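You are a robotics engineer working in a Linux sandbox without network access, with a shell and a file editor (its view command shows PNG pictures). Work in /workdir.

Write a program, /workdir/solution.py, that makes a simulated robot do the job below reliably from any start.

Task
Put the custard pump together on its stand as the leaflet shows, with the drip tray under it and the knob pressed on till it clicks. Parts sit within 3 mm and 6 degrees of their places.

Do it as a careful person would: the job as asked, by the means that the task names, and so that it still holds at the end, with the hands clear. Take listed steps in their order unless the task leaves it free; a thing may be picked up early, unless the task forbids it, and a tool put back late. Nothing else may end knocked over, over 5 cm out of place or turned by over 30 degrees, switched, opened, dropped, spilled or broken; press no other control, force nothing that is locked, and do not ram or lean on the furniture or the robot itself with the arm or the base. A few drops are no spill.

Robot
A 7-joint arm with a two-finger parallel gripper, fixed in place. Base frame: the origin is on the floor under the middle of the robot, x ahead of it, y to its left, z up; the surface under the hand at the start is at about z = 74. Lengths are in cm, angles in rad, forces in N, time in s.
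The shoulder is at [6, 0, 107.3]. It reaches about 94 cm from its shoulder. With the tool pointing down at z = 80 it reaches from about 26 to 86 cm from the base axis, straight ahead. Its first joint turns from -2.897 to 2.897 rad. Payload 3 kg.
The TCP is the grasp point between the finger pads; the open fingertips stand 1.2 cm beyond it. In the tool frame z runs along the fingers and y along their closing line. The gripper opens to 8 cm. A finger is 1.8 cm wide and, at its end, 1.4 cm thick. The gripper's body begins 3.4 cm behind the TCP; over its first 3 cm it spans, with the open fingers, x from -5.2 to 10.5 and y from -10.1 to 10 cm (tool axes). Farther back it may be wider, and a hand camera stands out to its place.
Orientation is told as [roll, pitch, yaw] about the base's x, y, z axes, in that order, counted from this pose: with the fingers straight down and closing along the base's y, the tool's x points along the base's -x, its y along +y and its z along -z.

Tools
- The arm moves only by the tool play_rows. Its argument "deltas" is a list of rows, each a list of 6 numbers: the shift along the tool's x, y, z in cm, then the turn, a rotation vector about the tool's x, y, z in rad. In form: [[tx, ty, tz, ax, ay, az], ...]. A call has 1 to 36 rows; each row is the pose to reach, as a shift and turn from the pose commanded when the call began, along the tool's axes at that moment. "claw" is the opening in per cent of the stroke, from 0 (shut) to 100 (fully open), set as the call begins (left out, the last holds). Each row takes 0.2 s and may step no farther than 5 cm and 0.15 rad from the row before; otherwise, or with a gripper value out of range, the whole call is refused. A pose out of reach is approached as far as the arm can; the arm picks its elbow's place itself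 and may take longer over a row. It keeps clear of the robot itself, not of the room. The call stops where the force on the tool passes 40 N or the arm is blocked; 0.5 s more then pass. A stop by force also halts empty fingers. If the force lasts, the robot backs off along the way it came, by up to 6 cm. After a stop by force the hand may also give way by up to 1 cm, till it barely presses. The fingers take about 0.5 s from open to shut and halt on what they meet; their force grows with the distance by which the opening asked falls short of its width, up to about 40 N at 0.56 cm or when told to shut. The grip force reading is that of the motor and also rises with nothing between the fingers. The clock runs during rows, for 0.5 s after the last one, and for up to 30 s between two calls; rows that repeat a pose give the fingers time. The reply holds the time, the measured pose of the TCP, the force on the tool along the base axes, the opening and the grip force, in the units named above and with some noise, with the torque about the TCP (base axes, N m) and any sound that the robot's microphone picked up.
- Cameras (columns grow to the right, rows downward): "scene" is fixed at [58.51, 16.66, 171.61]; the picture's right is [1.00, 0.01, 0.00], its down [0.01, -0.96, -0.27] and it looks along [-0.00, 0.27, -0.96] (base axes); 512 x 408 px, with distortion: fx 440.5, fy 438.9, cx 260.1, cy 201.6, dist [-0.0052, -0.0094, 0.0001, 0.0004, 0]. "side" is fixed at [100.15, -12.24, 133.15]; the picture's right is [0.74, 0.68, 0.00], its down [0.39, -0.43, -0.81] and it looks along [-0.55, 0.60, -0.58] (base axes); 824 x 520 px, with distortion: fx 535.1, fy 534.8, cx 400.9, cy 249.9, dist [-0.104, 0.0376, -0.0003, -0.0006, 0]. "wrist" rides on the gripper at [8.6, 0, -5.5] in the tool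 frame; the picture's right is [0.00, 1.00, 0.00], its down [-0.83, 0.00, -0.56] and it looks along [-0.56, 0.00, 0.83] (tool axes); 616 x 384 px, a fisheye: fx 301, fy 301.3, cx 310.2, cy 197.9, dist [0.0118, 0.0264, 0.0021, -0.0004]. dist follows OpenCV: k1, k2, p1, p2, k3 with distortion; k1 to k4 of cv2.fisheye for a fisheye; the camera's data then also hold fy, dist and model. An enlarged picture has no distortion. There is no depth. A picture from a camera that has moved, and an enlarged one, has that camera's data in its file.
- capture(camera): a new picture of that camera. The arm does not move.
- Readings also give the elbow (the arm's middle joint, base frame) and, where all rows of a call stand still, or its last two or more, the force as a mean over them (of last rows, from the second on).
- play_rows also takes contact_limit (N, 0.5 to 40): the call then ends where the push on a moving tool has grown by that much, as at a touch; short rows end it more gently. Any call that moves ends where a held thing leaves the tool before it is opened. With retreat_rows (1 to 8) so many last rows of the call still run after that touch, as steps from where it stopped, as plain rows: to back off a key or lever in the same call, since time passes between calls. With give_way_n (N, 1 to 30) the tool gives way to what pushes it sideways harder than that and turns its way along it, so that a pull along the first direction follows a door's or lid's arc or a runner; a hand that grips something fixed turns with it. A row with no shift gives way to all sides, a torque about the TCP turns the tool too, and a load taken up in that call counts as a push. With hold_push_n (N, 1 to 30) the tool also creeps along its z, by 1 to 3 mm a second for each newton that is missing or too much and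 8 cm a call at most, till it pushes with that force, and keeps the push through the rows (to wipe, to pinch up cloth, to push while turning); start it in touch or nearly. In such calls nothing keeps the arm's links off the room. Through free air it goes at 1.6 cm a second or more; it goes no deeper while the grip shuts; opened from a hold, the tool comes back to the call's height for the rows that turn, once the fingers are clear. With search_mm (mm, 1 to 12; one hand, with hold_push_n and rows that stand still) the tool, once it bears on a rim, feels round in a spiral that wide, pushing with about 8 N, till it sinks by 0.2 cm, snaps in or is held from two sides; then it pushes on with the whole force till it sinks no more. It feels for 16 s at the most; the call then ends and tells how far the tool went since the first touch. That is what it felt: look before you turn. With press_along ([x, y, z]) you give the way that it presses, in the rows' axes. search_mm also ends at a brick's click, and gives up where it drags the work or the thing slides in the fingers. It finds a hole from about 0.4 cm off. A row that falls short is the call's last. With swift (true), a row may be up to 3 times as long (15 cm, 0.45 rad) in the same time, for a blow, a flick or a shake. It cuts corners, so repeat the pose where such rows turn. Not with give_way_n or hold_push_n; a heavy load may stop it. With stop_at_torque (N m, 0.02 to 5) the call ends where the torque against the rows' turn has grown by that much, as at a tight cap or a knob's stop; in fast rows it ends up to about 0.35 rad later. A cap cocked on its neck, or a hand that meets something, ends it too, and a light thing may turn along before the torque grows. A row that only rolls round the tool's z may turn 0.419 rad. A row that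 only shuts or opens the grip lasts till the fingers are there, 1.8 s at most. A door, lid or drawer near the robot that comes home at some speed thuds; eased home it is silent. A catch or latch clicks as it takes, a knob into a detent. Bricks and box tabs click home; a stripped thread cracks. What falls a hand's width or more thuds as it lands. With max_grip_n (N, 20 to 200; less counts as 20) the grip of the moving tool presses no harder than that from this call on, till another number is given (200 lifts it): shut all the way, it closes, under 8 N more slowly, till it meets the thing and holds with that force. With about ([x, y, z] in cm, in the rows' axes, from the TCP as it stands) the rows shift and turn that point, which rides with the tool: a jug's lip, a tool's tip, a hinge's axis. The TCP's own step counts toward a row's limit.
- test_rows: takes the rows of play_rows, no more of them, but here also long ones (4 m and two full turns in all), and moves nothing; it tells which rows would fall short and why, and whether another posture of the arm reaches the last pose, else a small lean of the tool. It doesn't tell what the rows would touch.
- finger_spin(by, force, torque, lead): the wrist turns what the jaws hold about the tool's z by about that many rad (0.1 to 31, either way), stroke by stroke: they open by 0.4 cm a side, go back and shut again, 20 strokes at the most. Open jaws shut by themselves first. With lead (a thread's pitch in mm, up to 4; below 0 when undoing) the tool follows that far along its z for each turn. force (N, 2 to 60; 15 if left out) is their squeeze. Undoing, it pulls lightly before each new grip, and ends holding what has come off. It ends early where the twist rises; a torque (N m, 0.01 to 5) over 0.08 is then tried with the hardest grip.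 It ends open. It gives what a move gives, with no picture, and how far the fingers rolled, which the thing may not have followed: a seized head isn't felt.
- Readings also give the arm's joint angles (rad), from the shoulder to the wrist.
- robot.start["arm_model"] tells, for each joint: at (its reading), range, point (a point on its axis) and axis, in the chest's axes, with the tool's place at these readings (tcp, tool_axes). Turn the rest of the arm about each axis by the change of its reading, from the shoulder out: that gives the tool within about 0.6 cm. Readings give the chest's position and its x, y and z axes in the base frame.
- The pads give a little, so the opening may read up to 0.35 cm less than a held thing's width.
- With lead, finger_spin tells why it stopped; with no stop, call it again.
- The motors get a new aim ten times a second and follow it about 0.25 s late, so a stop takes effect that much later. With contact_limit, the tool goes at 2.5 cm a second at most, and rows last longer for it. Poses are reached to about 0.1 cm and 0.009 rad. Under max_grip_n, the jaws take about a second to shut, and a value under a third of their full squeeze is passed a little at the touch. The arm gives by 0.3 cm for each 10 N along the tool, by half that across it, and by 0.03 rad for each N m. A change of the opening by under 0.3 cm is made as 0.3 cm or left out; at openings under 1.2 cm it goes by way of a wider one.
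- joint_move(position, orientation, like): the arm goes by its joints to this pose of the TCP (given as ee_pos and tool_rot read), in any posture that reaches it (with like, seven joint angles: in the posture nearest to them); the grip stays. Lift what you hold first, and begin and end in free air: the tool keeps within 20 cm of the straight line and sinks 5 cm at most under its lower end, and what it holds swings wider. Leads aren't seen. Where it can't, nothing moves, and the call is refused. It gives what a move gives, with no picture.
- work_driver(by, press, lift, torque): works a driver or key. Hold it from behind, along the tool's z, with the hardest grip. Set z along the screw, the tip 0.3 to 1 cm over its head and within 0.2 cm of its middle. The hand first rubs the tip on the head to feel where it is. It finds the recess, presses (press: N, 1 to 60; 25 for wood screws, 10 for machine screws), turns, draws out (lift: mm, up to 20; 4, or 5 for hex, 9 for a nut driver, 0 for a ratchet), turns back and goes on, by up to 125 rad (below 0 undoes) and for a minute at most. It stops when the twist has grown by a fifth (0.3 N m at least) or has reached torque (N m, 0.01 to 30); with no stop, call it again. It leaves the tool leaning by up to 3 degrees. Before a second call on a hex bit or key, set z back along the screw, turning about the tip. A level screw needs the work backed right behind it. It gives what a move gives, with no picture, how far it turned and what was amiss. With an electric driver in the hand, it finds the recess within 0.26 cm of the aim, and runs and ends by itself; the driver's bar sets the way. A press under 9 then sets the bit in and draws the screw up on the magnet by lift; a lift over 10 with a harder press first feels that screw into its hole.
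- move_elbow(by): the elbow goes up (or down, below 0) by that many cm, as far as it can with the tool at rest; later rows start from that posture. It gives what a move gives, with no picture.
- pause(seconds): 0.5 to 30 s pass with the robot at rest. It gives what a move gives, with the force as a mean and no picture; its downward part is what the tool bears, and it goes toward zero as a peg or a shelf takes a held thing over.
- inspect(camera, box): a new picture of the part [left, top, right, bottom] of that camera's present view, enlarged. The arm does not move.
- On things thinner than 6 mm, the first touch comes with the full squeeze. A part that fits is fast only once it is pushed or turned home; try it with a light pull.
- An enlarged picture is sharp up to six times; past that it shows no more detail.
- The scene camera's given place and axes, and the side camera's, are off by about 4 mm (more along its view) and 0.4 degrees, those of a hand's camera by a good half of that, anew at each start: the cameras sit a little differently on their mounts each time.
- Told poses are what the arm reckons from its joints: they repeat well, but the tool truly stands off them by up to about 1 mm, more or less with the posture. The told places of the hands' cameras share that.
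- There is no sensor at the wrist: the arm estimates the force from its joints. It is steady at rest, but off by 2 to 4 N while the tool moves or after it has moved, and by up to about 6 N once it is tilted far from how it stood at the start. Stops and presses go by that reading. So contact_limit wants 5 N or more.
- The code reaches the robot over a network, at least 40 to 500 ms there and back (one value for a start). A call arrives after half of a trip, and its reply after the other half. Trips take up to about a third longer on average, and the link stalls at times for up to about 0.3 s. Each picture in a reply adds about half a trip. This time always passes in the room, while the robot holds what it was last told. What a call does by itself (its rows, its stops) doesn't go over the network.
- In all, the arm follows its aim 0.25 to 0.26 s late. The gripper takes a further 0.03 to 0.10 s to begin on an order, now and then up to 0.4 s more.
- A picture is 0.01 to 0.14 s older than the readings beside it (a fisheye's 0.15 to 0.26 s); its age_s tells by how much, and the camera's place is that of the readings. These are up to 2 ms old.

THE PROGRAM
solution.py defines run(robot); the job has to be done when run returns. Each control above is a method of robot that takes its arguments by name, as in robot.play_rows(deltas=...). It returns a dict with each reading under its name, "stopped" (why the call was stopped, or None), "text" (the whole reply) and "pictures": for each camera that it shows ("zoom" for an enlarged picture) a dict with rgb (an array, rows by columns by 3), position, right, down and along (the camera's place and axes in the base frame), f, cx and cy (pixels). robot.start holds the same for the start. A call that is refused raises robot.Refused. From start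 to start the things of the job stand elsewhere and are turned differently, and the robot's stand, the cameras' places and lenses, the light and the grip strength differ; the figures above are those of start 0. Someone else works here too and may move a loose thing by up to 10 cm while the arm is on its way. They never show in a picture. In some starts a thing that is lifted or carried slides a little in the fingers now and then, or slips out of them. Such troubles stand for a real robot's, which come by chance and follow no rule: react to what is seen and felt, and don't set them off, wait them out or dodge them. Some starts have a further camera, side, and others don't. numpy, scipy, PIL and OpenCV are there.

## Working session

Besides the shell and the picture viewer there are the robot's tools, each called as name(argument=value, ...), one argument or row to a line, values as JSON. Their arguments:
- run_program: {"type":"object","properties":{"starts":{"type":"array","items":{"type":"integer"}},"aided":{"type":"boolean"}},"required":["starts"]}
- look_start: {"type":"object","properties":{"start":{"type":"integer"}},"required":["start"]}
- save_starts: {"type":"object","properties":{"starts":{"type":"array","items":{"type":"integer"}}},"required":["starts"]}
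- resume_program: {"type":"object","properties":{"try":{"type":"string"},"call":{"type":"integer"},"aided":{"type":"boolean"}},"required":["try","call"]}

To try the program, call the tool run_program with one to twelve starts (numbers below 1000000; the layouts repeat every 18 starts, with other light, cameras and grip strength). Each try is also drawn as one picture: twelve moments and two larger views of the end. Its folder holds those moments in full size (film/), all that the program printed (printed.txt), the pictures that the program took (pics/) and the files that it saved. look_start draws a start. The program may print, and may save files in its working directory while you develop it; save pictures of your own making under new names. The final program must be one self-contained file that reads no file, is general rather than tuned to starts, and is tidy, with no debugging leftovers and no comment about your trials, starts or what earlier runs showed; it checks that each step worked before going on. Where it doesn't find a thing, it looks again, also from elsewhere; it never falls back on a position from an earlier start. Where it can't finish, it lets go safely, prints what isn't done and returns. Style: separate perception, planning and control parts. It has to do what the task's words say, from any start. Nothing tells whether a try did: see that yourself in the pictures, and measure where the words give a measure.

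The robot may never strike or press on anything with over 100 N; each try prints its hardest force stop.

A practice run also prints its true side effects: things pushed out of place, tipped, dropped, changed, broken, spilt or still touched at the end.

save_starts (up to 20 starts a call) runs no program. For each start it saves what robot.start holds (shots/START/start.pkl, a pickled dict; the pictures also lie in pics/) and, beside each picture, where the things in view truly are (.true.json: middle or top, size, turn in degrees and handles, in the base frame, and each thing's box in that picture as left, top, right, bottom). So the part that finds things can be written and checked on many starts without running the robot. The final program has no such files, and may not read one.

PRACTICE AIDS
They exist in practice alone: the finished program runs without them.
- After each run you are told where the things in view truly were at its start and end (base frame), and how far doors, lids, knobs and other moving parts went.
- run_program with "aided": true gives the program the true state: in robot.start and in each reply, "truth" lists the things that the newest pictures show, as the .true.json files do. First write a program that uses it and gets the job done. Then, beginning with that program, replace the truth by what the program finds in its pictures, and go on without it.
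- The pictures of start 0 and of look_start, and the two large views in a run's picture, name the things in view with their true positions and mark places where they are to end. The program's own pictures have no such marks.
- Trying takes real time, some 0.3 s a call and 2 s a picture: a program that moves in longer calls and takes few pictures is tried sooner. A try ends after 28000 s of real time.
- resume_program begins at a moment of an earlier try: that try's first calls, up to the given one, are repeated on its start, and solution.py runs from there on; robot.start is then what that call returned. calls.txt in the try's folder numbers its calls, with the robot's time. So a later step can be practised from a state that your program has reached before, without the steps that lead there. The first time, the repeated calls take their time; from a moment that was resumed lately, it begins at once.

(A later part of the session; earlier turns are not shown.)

View /workdir/pics/a.png

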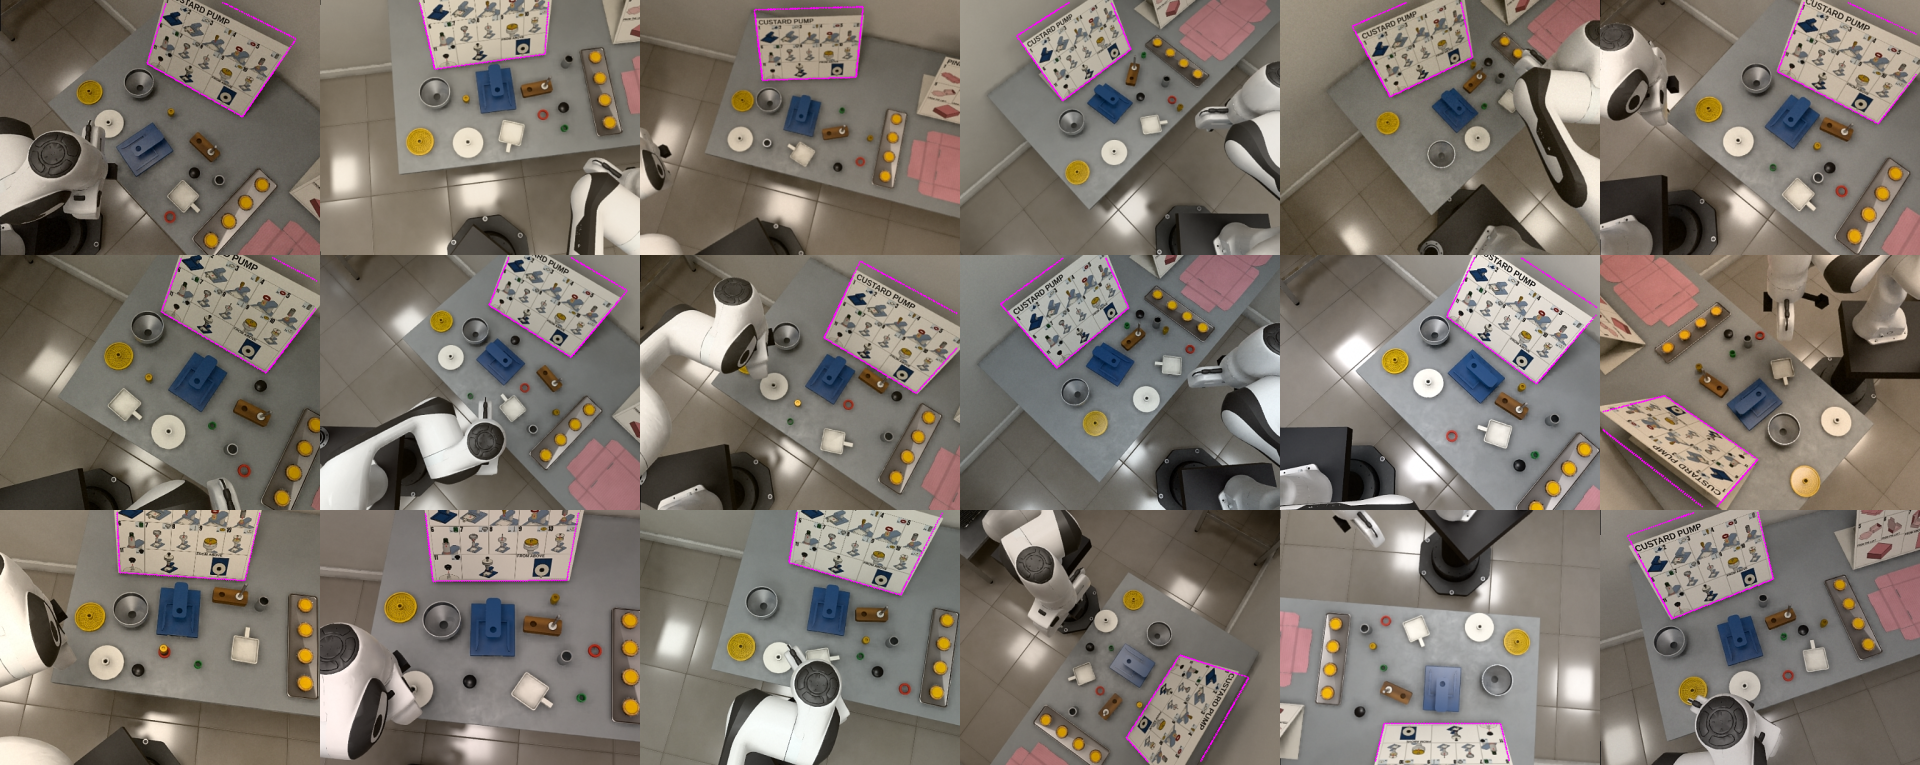

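```bash
cd /workdir && ls -la . src runs shots | head -120 && cat src/a_head.py src/b_shapes.py
```

```text
.:
total 64
drwxr-xr-x  7 agent agent 4096 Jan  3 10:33 .
drwxr-xr-x 22 root  root  4096 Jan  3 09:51 ..
-rw-r--r--  1 agent agent 3162 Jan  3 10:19 explib.py
-rw-r--r--  1 agent agent 4889 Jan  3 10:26 measure.py
-rw-r--r--  1 agent agent  649 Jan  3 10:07 mont.py
-rw-r--r--  1 agent agent  176 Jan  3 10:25 mount0.npy
drwxr-xr-x  2 agent agent 4096 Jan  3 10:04 pics
drwxr-xr-x  7 agent agent 4096 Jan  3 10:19 runs
drwxr-xr-x 20 agent agent 4096 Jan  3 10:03 shots
-rw-r--r--  1 agent agent 5312 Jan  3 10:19 solution.py
drwxr-xr-x  2 agent agent 4096 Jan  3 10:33 src
drwxr-xr-x  3 agent agent 4096 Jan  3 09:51 start0
-rw-r--r--  1 agent agent 1932 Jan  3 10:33 test_find.py
-rw-r--r--  1 agent agent  309 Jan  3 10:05 truthlib.py

runs:
total 28
drwxr-xr-x 7 agent agent 4096 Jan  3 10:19 .
drwxr-xr-x 7 agent agent 4096 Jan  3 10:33 ..
drwxr-xr-x 4 agent agent 4096 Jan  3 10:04 002_start0
drwxr-xr-x 4 agent agent 4096 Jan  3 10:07 003_start0
drwxr-xr-x 4 agent agent 4096 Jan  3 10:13 004_start0
drwxr-xr-x 4 agent agent 4096 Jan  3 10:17 005_start0
drwxr-xr-x 4 agent agent 4096 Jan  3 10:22 006_start0

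shots:
total 80
drwxr-xr-x 20 agent agent 4096 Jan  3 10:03 .
drwxr-xr-x  7 agent agent 4096 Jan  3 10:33 ..
drwxr-xr-x  3 agent agent 4096 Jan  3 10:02 0
drwxr-xr-x  3 agent agent 4096 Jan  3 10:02 1
drwxr-xr-x  3 agent agent 4096 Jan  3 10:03 10
drwxr-xr-x  3 agent agent 4096 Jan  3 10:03 11
drwxr-xr-x  3 agent agent 4096 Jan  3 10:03 12
drwxr-xr-x  3 agent agent 4096 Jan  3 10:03 13
drwxr-xr-x  3 agent agent 4096 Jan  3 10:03 14
drwxr-xr-x  3 agent agent 4096 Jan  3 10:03 15
drwxr-xr-x  3 agent agent 4096 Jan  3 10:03 16
drwxr-xr-x  3 agent agent 4096 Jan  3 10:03 17
drwxr-xr-x  3 agent agent 4096 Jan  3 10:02 2
drwxr-xr-x  3 agent agent 4096 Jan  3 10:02 3
drwxr-xr-x  3 agent agent 4096 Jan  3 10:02 4
drwxr-xr-x  3 agent agent 4096 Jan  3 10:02 5
drwxr-xr-x  3 agent agent 4096 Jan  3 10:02 6
drwxr-xr-x  3 agent agent 4096 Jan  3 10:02 7
drwxr-xr-x  3 agent agent 4096 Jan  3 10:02 8
drwxr-xr-x  3 agent agent 4096 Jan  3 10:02 9

src:
total 56
drwxr-xr-x 2 agent agent 4096 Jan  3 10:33 .
drwxr-xr-x 7 agent agent 4096 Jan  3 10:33 ..
-rw-r--r-- 1 agent agent 2374 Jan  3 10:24 a_head.py
-rw-r--r-- 1 agent agent 8886 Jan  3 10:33 b_shapes.py
-rw-r--r-- 1 agent agent 5280 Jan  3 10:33 c_parts.py
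-rw-r--r-- 1 agent agent 6427 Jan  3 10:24 d_view.py
-rw-r--r-- 1 agent agent 5143 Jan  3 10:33 e_fit.py
-rw-r--r-- 1 agent agent 6472 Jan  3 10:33 f_find.py
"""Assembles the custard pump on its stand. Lengths are in cm, angles in rad, forces in N."""

import itertools
from dataclasses import dataclass, field

import cv2
import numpy as np
from scipy.optimize import least_squares
from scipy.spatial.transform import Rotation

UP = np.array([0.0, 0.0, 1.0])


class Trouble(Exception):
    """A step did not work out; the message says what was seen or felt."""


# ======================================================================================
# Poses (4 x 4 matrices)
# ======================================================================================

def pose(position=(0, 0, 0), rotation=None):
    matrix = np.eye(4)
    matrix[:3, 3] = position
    if rotation is not None:
        matrix[:3, :3] = rotation
    return matrix


def turn(rotation_vector):
    return cv2.Rodrigues(np.array(rotation_vector, float))[0]


def turn_vector(rotation):
    return Rotation.from_matrix(rotation[:3, :3]).as_rotvec()


def upright(x, y, z, yaw=0.0):
    return pose((x, y, z), turn(UP * yaw))


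def inverse(matrix):
    return pose(-matrix[:3, :3].T @ matrix[:3, 3], matrix[:3, :3].T)


def carry(matrix, points):
    return np.asarray(points, float) @ matrix[:3, :3].T + matrix[:3, 3]


def shifted(matrix, shift):
    return pose(matrix[:3, 3] + shift, matrix[:3, :3])


def blend(first, last, share):
    spin = turn_vector(first[:3, :3].T @ last[:3, :3])
    return pose(first[:3, 3] + share * (last[:3, 3] - first[:3, 3]),
                first[:3, :3] @ turn(share * spin))


def gap(first, last):
    """Distance and angle between two poses."""
    return (np.linalg.norm(last[:3, 3] - first[:3, 3]),
            np.linalg.norm(turn_vector(first[:3, :3].T @ last[:3, :3])))


def unit(vectors):
    vectors = np.asarray(vectors, float)
    return vectors / np.maximum(np.linalg.norm(vectors, axis=-1, keepdims=True), 1e-9)


def wrap(angle):
    return (angle + np.pi) % (2 * np.pi) - np.pi


def heading(vector):
    return np.arctan2(vector[1], vector[0])


def lean(matrix):
    """Angle between a pose's z axis and the vertical."""
    return np.arccos(np.clip(matrix[2, 2], -1, 1))


def turn_onto(source, target):
    """The smallest rotation that takes one direction to another."""
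    axis = np.cross(source, target)
    return turn(unit(axis) * np.arctan2(np.linalg.norm(axis), np.dot(source, target)))


# ======================================================================================
# Shapes: each tells how far points are from it and which edges a camera would see
# ======================================================================================

class Turned:
    """A solid of revolution about z, from its outline of (radius, height) corners.

    Corners listed in `smooth` do not show as an edge.
    """

    CELL = 0.02
    ROOM = 2.0

    def __init__(self, outline, smooth=()):
        self.outline = np.array(outline, float)
        self.radius, self.height = self.outline.max(axis=0)
        self.rims = [corner for index, corner in enumerate(self.outline)
                     if corner[0] > 0 and index not in smooth]
        self.extent = np.array([self.radius + self.ROOM, self.height + 2 * self.ROOM])
        solid = np.zeros(np.int32(self.extent[::-1] / self.CELL) + 2, np.uint8)
        cv2.fillPoly(solid, [np.int32(np.round((self.outline + [0, self.ROOM]) / self.CELL))], 1)
        outside, inside = (cv2.distanceTransform(mask, cv2.DIST_L2, 5) for mask in (1 - solid, solid))
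        self.section = (outside - np.maximum(inside - 1, 0)) * self.CELL

    def distance(self, points):
        radius, height = np.hypot(points[..., 0], points[..., 1]), points[..., 2]
        column = np.int32(np.minimum(radius, self.extent[0]) / self.CELL + 0.5)
        row = np.int32(np.clip(height + self.ROOM, 0, self.extent[1]) / self.CELL + 0.5)
        beyond = np.hypot(np.maximum(radius - self.radius, 0),
                          np.maximum(np.abs(height - self.height / 2) - self.height / 2, 0))
        near = self.section[row, column]
        return np.where(beyond > self.ROOM, np.maximum(beyond, near), near)

    def contains(self, points):
        return self.distance(points) < -0.015

    def edges(self, eye, spacing):
        """Points and directions of the rims, and of the outline as seen from `eye`."""
        points, directions = [], []
        for radius, height in self.rims:
            angle = np.linspace(0, 2 * np.pi, int(2 * np.pi * radius / spacing) + 4, endpoint=False)
            points.append(np.c_[radius * np.cos(angle), radius * np.sin(angle), height + 0 * angle])
            directions.append(np.c_[-np.sin(angle), np.cos(angle), 0 * angle])
        for low, high in zip(self.outline, np.roll(self.outline, -1, axis=0)):
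            out, rise = high - low
            if rise < 0.25 or min(low[0], high[0]) == 0:
                continue
            cosine = (low[0] + out / rise * (eye[2] - low[1])) / max(np.hypot(*eye[:2]), 1e-6)
            if abs(cosine) >= 1:
                continue
            count = int(np.hypot(out, rise) / spacing) + 1
            radius, height = (low + (np.arange(count)[:, None] + 0.5) / count * (high - low)).T
            for angle in heading(eye) + np.array([-1, 1]) * np.arccos(cosine):
                points.append(np.c_[radius * np.cos(angle), radius * np.sin(angle), height])
                directions.append(np.tile(unit([out * np.cos(angle), out * np.sin(angle), rise]),
                                          (count, 1)))
        return np.vstack(points), np.vstack(directions)


@dataclass
class Slab:
    """An upright prism over a rectangle with rounded corners, hollow if `wall` is given."""

    x: tuple
    y: tuple
    z: tuple
    corner: float = 0.0
    wall: float = 0.0

    def _sideways(self, points):
        across = np.abs(points[..., 0] - sum(self.x) / 2) - (self.x[1] - self.x[0]) / 2 + self.corner
        along = np.abs(points[..., 1] - sum(self.y) / 2) - (self.y[1] - self.y[0]) / 2 + self.corner
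        return (np.hypot(np.maximum(across, 0), np.maximum(along, 0))
                + np.minimum(np.maximum(across, along), 0) - self.corner)

    def distance(self, points):
        side = self._sideways(points)
        level = np.abs(points[..., 2] - sum(self.z) / 2) - (self.z[1] - self.z[0]) / 2
        return np.hypot(np.maximum(side, 0), np.maximum(level, 0)) + np.minimum(np.maximum(side, level), 0)

    def contains(self, points):
        side = self._sideways(points)
        solid = (side < -0.03) & (points[..., 2] > self.z[0] + 0.03) & (points[..., 2] < self.z[1] - 0.03)
        return solid & (side > 0.03 - self.wall) if self.wall else solid

    def border(self, spacing, inset=0.0):
        """Points and directions round the rectangle."""
        radius = max(self.corner - inset, 0.0)
        keep = inset + radius
        (left, right), (near, far) = self.x, self.y
        centres = np.array([[right - keep, far - keep], [left + keep, far - keep],
                            [left + keep, near + keep], [right - keep, near + keep]])
        points, angles = [], []
        for index, centre in enumerate(centres):
            count = int(radius * np.pi / 2 / spacing)
            arc = (index + (np.arange(count) + 0.5) / max(count, 1)) * np.pi / 2
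            run = centres[(index + 1) % 4] - centre
            count = int(np.linalg.norm(run) / spacing)
            share = (np.arange(count)[:, None] + 0.5) / max(count, 1)
            angles += [arc, np.full(count, (index + 1) * np.pi / 2)]
            points += [np.tile(centre, (len(arc), 1)), centre + share * run]
        angle = np.concatenate(angles)
        return (np.vstack(points) + radius * np.c_[np.cos(angle), np.sin(angle)],
                np.c_[-np.sin(angle), np.cos(angle), 0 * angle])

    def edges(self, eye, spacing):
        loops = [(0.0, self.z[0]), (0.0, self.z[1])] + ([(self.wall, self.z[1])] if self.wall else [])
        points, directions = [], []
        for inset, height in loops:
            flat, along = self.border(spacing, inset)
            points.append(np.c_[flat, np.full(len(flat), height)])
            directions.append(along)
        return np.vstack(points), np.vstack(directions)


@dataclass
class Pierced:
    """A shape with an upright hole through it; the hole's wall is a shape of its own."""

    shape: Slab
    centre: tuple
    radius: float

    def distance(self, points):
        return np.maximum(self.shape.distance(points), self._within(points))

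    def contains(self, points):
        return self.shape.contains(points) & (self._within(points) < 0)

    def edges(self, eye, spacing):
        return self.shape.edges(eye, spacing)

    def _within(self, points):
        return self.radius - np.hypot(points[..., 0] - self.centre[0], points[..., 1] - self.centre[1])


@dataclass
class Coil:
    """A wire wound about z, ending above the x axis."""

    middle: float
    wire: float
    height: float
    turns: float

    @property
    def radius(self):
        return self.middle + self.wire

    def distance(self, points):
        return np.hypot(np.maximum(np.hypot(points[..., 0], points[..., 1]) - self.radius, 0),
                        np.maximum(np.abs(points[..., 2] - self.height / 2) - self.height / 2, 0))

    def contains(self, points):
        pitch = (self.height - 2 * self.wire) / self.turns
        phase = np.arctan2(points[..., 1], points[..., 0]) / (2 * np.pi)
        below = np.round((self.height - self.wire - points[..., 2]) / pitch + phase) - phase
        rise = points[..., 2] - (self.height - self.wire - below * pitch)
        out = np.hypot(points[..., 0], points[..., 1]) - self.middle
        return (below >= 0) & (below <= self.turns) & (np.hypot(out, rise) < self.wire - 0.025)

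    def edges(self, eye, spacing):
        pitch = (self.height - 2 * self.wire) / self.turns
        below = np.arange(0, self.turns, spacing / (2 * np.pi * self.middle))
        cosine, sine = np.cos(-2 * np.pi * below), np.sin(-2 * np.pi * below)
        core = np.c_[self.middle * cosine, self.middle * sine, self.height - self.wire - below * pitch]
        along = unit(np.c_[-sine, cosine, np.full(len(below), pitch / (2 * np.pi * self.middle))])
        aside = self.wire * unit(np.cross(along, eye - core))
        return np.vstack([core + aside, core - aside]), np.vstack([along, along])


class Built:
    """Several shapes, each at its own pose, that move as one."""

    def __init__(self, *members):
        self.members = [member if isinstance(member, tuple) else (member, np.eye(4)) for member in members]

    def distance(self, points):
        return np.min([shape.distance(carry(inverse(place), points)) for shape, place in self.members], axis=0)

    def contains(self, points):
        return np.any([shape.contains(carry(np.linalg.inv(place), points))
                       for shape, place in self.members], axis=0)

    def edges(self, eye, spacing):
        points, directions = [], []
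        for shape, place in self.members:
            at, along = shape.edges(carry(np.linalg.inv(place), eye), spacing)
            points.append(carry(place, at))
            directions.append(along @ place[:3, :3].T)
        return np.vstack(points), np.vstack(directions)
```

```bash
cd /workdir && cat src/c_parts.py src/d_view.py
```

```text
# ======================================================================================
# The pump's parts and the other things on the table
# ======================================================================================

@dataclass(frozen=True)
class Look:
    """How a thing shows from above: a band of one colour at one height."""

    colour: str
    height: float
    inner: float
    outer: float
    rim: float = 0.0
    turns: int = 1


@dataclass(frozen=True)
class Hold:
    """Where the fingers take a part (in its own axes), how wide it is there and their opening."""

    point: tuple
    width: float
    opening: float
    squeeze_to: float = 0.0


@dataclass(frozen=True)
class Seat:
    """Where a part's foot sits over the stand's foot, what it slides on, and for how far.

    A part is let go `drop` above its seat where the hand cannot follow it all the way.
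    """

    height: float
    onto: str
    travel: float
    drop: float = 0.0


@dataclass(frozen=True, eq=False)
class Kind:
    name: str
    shape: object
    look: Look
    hold: Hold = None
    seat: Seat = None


HOLE = np.array([0.0, -2.0, 7.6])
BORE = Turned([(0.85, 0), (1.3, 0), (1.3, 1.2), (0.95, 1.2), (0.85, 1.1)], smooth=(1, 2))
STAND = Kind(
    "stand",
    Built(Slab((-6.5, 6.5), (-8, 8), (0.3, 1.41), 0.15),
          Slab((4.2, 4.9), (-5.0, 2.7), (1.4, 2.02)), Slab((-4.9, -4.2), (-5.0, 2.7), (1.4, 2.02)),
          Slab((-4.2, 4.2), (2.15, 2.7), (1.4, 2.02)),
          Pierced(Slab((-2.1, 2.1), (-4.2, 7.4), (6.4, 7.6), 1.1), HOLE[:2], 1.1),
          (BORE, pose(HOLE - 1.2 * UP)),
          (Turned([(0, 0), (1.2, 0), (1.2, 5), (0, 5)], smooth=(1, 2)), pose((0, 5.4, 1.4)))),
    Look("blue", 2.0, 0.0, 6.5, turns=36))

TRAY = Kind(
    "drip tray",
    Built(Slab((-4, 4), (-4, 4), (0.27, 1.38), 0.72, wall=0.27),
          Slab((-0.68, 0.68), (-7.2, -3.9), (0.18, 1.8), 0.15)),
    Look("white", 1.0, 0.0, 4.0, turns=36),
    Hold((0, -5.9, 1.55), 1.35, 3.2), Seat(1.4, "stand", 6.8))
NOZZLE = Kind(
    "nozzle",
    Turned([(0, 0), (0.48, 0), (0.8, 0.9), (0.8, 2.6), (1.2, 2.6), (1.2, 4.65), (1.05, 4.8), (0.5, 4.8),
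            (0.5, 4.0), (0, 4.0)], smooth=(8,)),
    Look("yellow", 4.6, 0.0, 1.2, 1.2),
    Hold((0, 0, 4.3), 2.35, 3.8), Seat(5.0, "stand", 2.6))
RING = Kind(
    "seal ring",
    Turned([(1.35, 0), (1.85, 0), (1.9, 0.05), (1.9, 0.75), (1.85, 0.8), (1.35, 0.8), (1.25, 0.7), (1.25, 0.1)],
           smooth=(0, 1, 4)),
    Look("red", 0.7, 1.25, 1.9, 1.9),
    Hold((0, 0, 1.33), 3.5, 5.2, squeeze_to=3.48), Seat(7.6, "nozzle", 2.2))
BARREL = Kind(
    "barrel",
    Turned([(1.4, 0), (1.7, 0), (1.7, 5.15), (1.66, 5.2), (1.4, 5.2), (1.27, 5.06), (1.27, 0.14)],
           smooth=(0, 3, 6)),
    Look("dark", 5.1, 0.0, 1.25, 1.6),
    Hold((0, 0, 4.4), 3.35, 4.8), Seat(8.4, "nozzle", 1.4))
SPRING = Kind(
    "spring", Coil(0.985, 0.16, 2.64, 5),
    Look("green", 2.0, 0.5, 1.15, turns=8),
    Hold((0, 0, 2.7), 2.2, 3.7), Seat(9.8, "barrel", 3.8, drop=2.6))
HOPPER = Kind(
    "hopper",
    Turned([(1.9, 0), (2.2, 0), (2.2, 2.0), (5.3, 4.6), (5.3, 7.2), (5.12, 7.2), (5.05, 7.13), (5.05, 4.85),
            (1.3, 1.8), (1.3, 1.6), (1.76, 1.6), (1.76, 0.14)], smooth=(0, 5, 9, 10, 11)),
    Look("", 7.2, 0.0, 5.3, 5.2),
    Hold((0, 5.15, 6.6), 0.35, 2.4), Seat(12.0, "barrel", 1.6))
PLUNGER = Kind(
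    "plunger",
    Turned([(0, 0), (1.05, 0), (1.2, 0.15), (1.2, 2.0), (0.5, 2.15), (0.5, 11.05), (0.35, 11.2), (0, 11.2)],
           smooth=(1, 4)),
    Look("white", 2.5, 0.5, 1.2, 1.25),
    Hold((0, 0, 10.3), 0.95, 2.6), Seat(12.4, "hopper", 1.6))
SIEVE = Kind(
    "sieve",
    Turned([(0.68, 0), (4.86, 0), (4.86, 0.95), (4.52, 0.95), (4.52, 0.3), (0.9, 0.3), (0.9, 2.08), (0.68, 2.1),
            (0.55, 1.95), (0.55, 0.13)], smooth=(0, 5, 9)),
    Look("yellow", 0.9, 0.0, 4.85, 4.85),
    Hold((0, 0, 2.3), 1.7, 3.2), Seat(16.7, "plunger", 6.9, drop=1.4))
LID = Kind(
    "lid",
    Turned([(0.7, 0.6), (4.5, 0.6), (4.5, 0), (4.8, 0), (4.95, 0.15), (4.95, 0.6), (5.41, 0.6), (5.41, 0.89),
            (5.32, 1.01), (1.1, 1.0), (1.1, 2.55), (1.05, 2.6), (0.76, 2.6), (0.55, 2.4), (0.55, 0.75)],
           smooth=(0, 1, 2, 3, 5, 9, 11, 14)),
    Look("white", 1.0, 1.2, 5.4, 5.4),
    Hold((0, 0, 2.55), 2.1, 3.6), Seat(18.6, "plunger", 4.4))
KNOB = Kind(
    "knob",
    Turned([(0.66, 0), (1.2, 0), (1.2, 1.0), (1.65, 1.0), (1.9, 1.25), (1.9, 2.19), (1.4, 2.7), (0, 2.7),
            (0, 1.6), (0.52, 1.6), (0.52, 0.14)], smooth=(0, 2, 6, 9, 10)),
    Look("dark", 2.2, 0.0, 1.9, 1.9),
    Hold((0, 0, 2.1), 3.65, 5.2), Seat(22.0, "plunger", 1.6))

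STEPS = (TRAY, NOZZLE, RING, BARREL, SPRING, HOPPER, PLUNGER, SIEVE, LID, KNOB)

HOLDER = Kind(
    "parts holder",
    Built(Pierced(Slab((-5.5, 5.5), (-2.25, 2.25), (0, 2.3), 0.6), (2.75, 0), 1.4)),
    Look("brown", 2.0, 0.0, 2.6, turns=36))
POCKET = np.array([2.75, 0.0, 0.5])
TARTLET = Kind(
    "tartlet", Turned([(0, 0.4), (1.8, 0.4), (2.55, 2.5), (1.9, 2.7), (0, 2.7)], smooth=(1,)),
    Look("yellow", 2.5, 0.0, 1.8, 1.9))
BAKING_TRAY = Slab((-17, 17), (-4.75, 4.75), (0, 0.8))
LEAFLET_SIZE = np.array([42.0, 32.3])
LEAFLET_SLOPE = np.radians(55)
LEAFLET = Built((Slab((-21, 21), (0, LEAFLET_SIZE[1]), (-0.2, 0)), pose((0, 0, 0.15), turn([LEAFLET_SLOPE, 0, 0]))))


# ======================================================================================
# Perception: pictures and fitting shapes to their edges
# ======================================================================================

class View:
    """A picture with its camera. `mount` corrects the told camera pose, in the camera's axes."""

    def __init__(self, picture, mount=None):
        self.rgb = np.ascontiguousarray(picture["rgb"][..., :3])
        self.size = np.array(self.rgb.shape[1::-1])
        axes = np.column_stack([picture[name] for name in ("right", "down", "along")])
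        self.told = pose(picture["position"], Rotation.from_matrix(axes).as_matrix())
        self.camera = self.told if mount is None else self.told @ mount
        self.focal = np.array([picture["f"], picture.get("fy", picture["f"])])
        self.middle = np.array([picture["cx"], picture["cy"]])
        self.lens = picture.get("model")
        self.dist = picture.get("dist")
        self._slopes = {}

    @property
    def eye(self):
        return self.camera[:3, 3]

    def pixels(self, local):
        """Pixels of points given in the camera's axes."""
        flat = local[..., :2] / np.maximum(local[..., 2:], 1e-3)
        squared = np.sum(flat ** 2, axis=-1, keepdims=True)
        if self.lens == "fisheye":
            angle = np.arctan(np.sqrt(squared))
            bent = angle * (1 + sum(k * angle ** (2 * n + 2) for n, k in enumerate(self.dist)))
            flat = flat * bent / np.maximum(np.sqrt(squared), 1e-9)
        elif self.lens:
            k1, k2, p1, p2, k3 = self.dist
            squared = np.minimum(squared, 1.5)
            skew = np.array([p2, p1])
            flat = (flat * (1 + squared * (k1 + squared * (k2 + squared * k3)) + 2 * (flat @ skew)[..., None])
                    + skew * squared)
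        return flat * self.focal + self.middle

    def project(self, points):
        return self.pixels(carry(inverse(self.camera), points))

    def shows(self, pixels, margin=2):
        return np.all((pixels >= margin) & (pixels <= self.size - 1 - margin), axis=-1)

    def scale(self, point):
        """Pixels per cm at a point."""
        return self.focal[0] / max(carry(inverse(self.camera), point)[2], 1.0)

    def slopes(self, blur):
        """The colour gradient's second moments (xx, xy, yy) at each pixel."""
        blur = max(0.8, round(blur * 2) / 2)
        if blur not in self._slopes:
            soft = cv2.GaussianBlur(np.float32(self.rgb), (0, 0), blur)
            across = cv2.Sobel(soft, -1, 1, 0, scale=blur * 2.5 / 8)
            down = cv2.Sobel(soft, -1, 0, 1, scale=blur * 2.5 / 8)
            self._slopes[blur] = np.dstack([(across * across).mean(axis=2), (across * down).mean(axis=2),
                                            (down * down).mean(axis=2)])
        return self._slopes[blur]


def sample(image, pixels):
    """Image values at fractional pixels, given as a 2-D array of pairs."""
    pixels = np.float32(pixels)
    return cv2.remap(image, pixels[..., 0], pixels[..., 1], cv2.INTER_LINEAR, borderMode=cv2.BORDER_REPLICATE)


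def hidden(points, eye, shape, depth=14.0):
    """Which points the shape hides from the eye."""
    steps = np.concatenate([np.arange(0.06, 1.0, 0.05), np.arange(1.0, depth, 0.12)])
    return shape.contains(points[:, None] + unit(eye - points)[:, None] * steps[:, None]).any(axis=1)


class Tracing:
    """The edges of a shape that one view shows, at a supposed pose of the shape."""

    def __init__(self, view, shape, place, screens=None, count=260):
        self.view = view
        eye = carry(inverse(place), view.eye)
        length = len(shape.edges(eye, 0.3)[0]) * 0.3
        points, directions = shape.edges(eye, max(length / count / 2, 2.0 / view.scale(place[:3, 3])))
        shown = view.shows(view.project(carry(place, points)), 4)
        shown[shown] = ~hidden(points[shown], eye, shape)
        if screens is not None and shown.any():
            shown[shown] = ~hidden(carry(place, points[shown]), view.eye, screens, 25.0)
        self.points, self.directions = points[shown], directions[shown]

    def pixels(self, place):
        return self.view.project(carry(place, self.points))

    def normals(self, place):
        along = unit(self.view.project(carry(place, self.points + 0.01 * self.directions)) - self.pixels(place))
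        return along[:, ::-1] * [1, -1]

    def agreement(self, place, others, blur):
        """For each of the other poses, the mean sign of a matching edge under the traced points."""
        if not len(self.points):
            return np.zeros(len(others))
        across, down = np.float32(self.normals(place)).T
        to_camera = inverse(self.view.camera) @ others
        local = self.points @ to_camera[:, :3, :3].transpose(0, 2, 1) + to_camera[:, None, :3, 3]
        xx, xy, yy = np.moveaxis(sample(self.view.slopes(blur), self.view.pixels(local)), -1, 0)
        strength = np.sqrt(xx + yy + 1e-6)
        aligned = (xx * across ** 2 + 2 * xy * across * down + yy * down ** 2) / strength ** 2
        return np.mean((aligned ** 4 - 0.27) * strength / (strength + 12), axis=1)

    def nearest_edges(self, place, reach):
        """Pixels, normals and weights of the best edge within reach of each traced point."""
        pixels, normals = self.pixels(place), self.normals(place)
        steps = np.arange(-np.ceil(reach) - 2, np.ceil(reach) + 2.1, 0.5)
        lines = pixels[:, None] + steps[:, None] * normals[:, None]
        soft = cv2.GaussianBlur(np.float32(self.view.rgb), (0, 0), 0.7)
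        beside = normals[:, None, ::-1] * [1, -1]
        colours = np.mean([sample(soft, lines + side * beside) for side in (-2, -1, 0, 1, 2)], axis=0)
        slope = np.sqrt(np.mean((colours[:, 4:] - colours[:, :-4]) ** 2, axis=2))
        before, here, after = slope[:, :-2], slope[:, 1:-1], slope[:, 2:]
        steps = steps[3:-3]
        merit = np.where((here >= before) & (here > after), np.sqrt(here), 0) * np.exp(-(steps / reach) ** 2)
        best = (np.arange(len(pixels)), merit.argmax(axis=1))
        curve = np.minimum(before[best] - 2 * here[best] + after[best], -1e-6)
        offset = steps[best[1]] + np.clip(0.25 * (before[best] - after[best]) / curve, -0.5, 0.5)
        strength = np.where(merit[best] > 0, np.maximum(here[best] - 1.5, 0), 0)
        return pixels + offset[:, None] * normals, normals, strength / (strength + 6)
```

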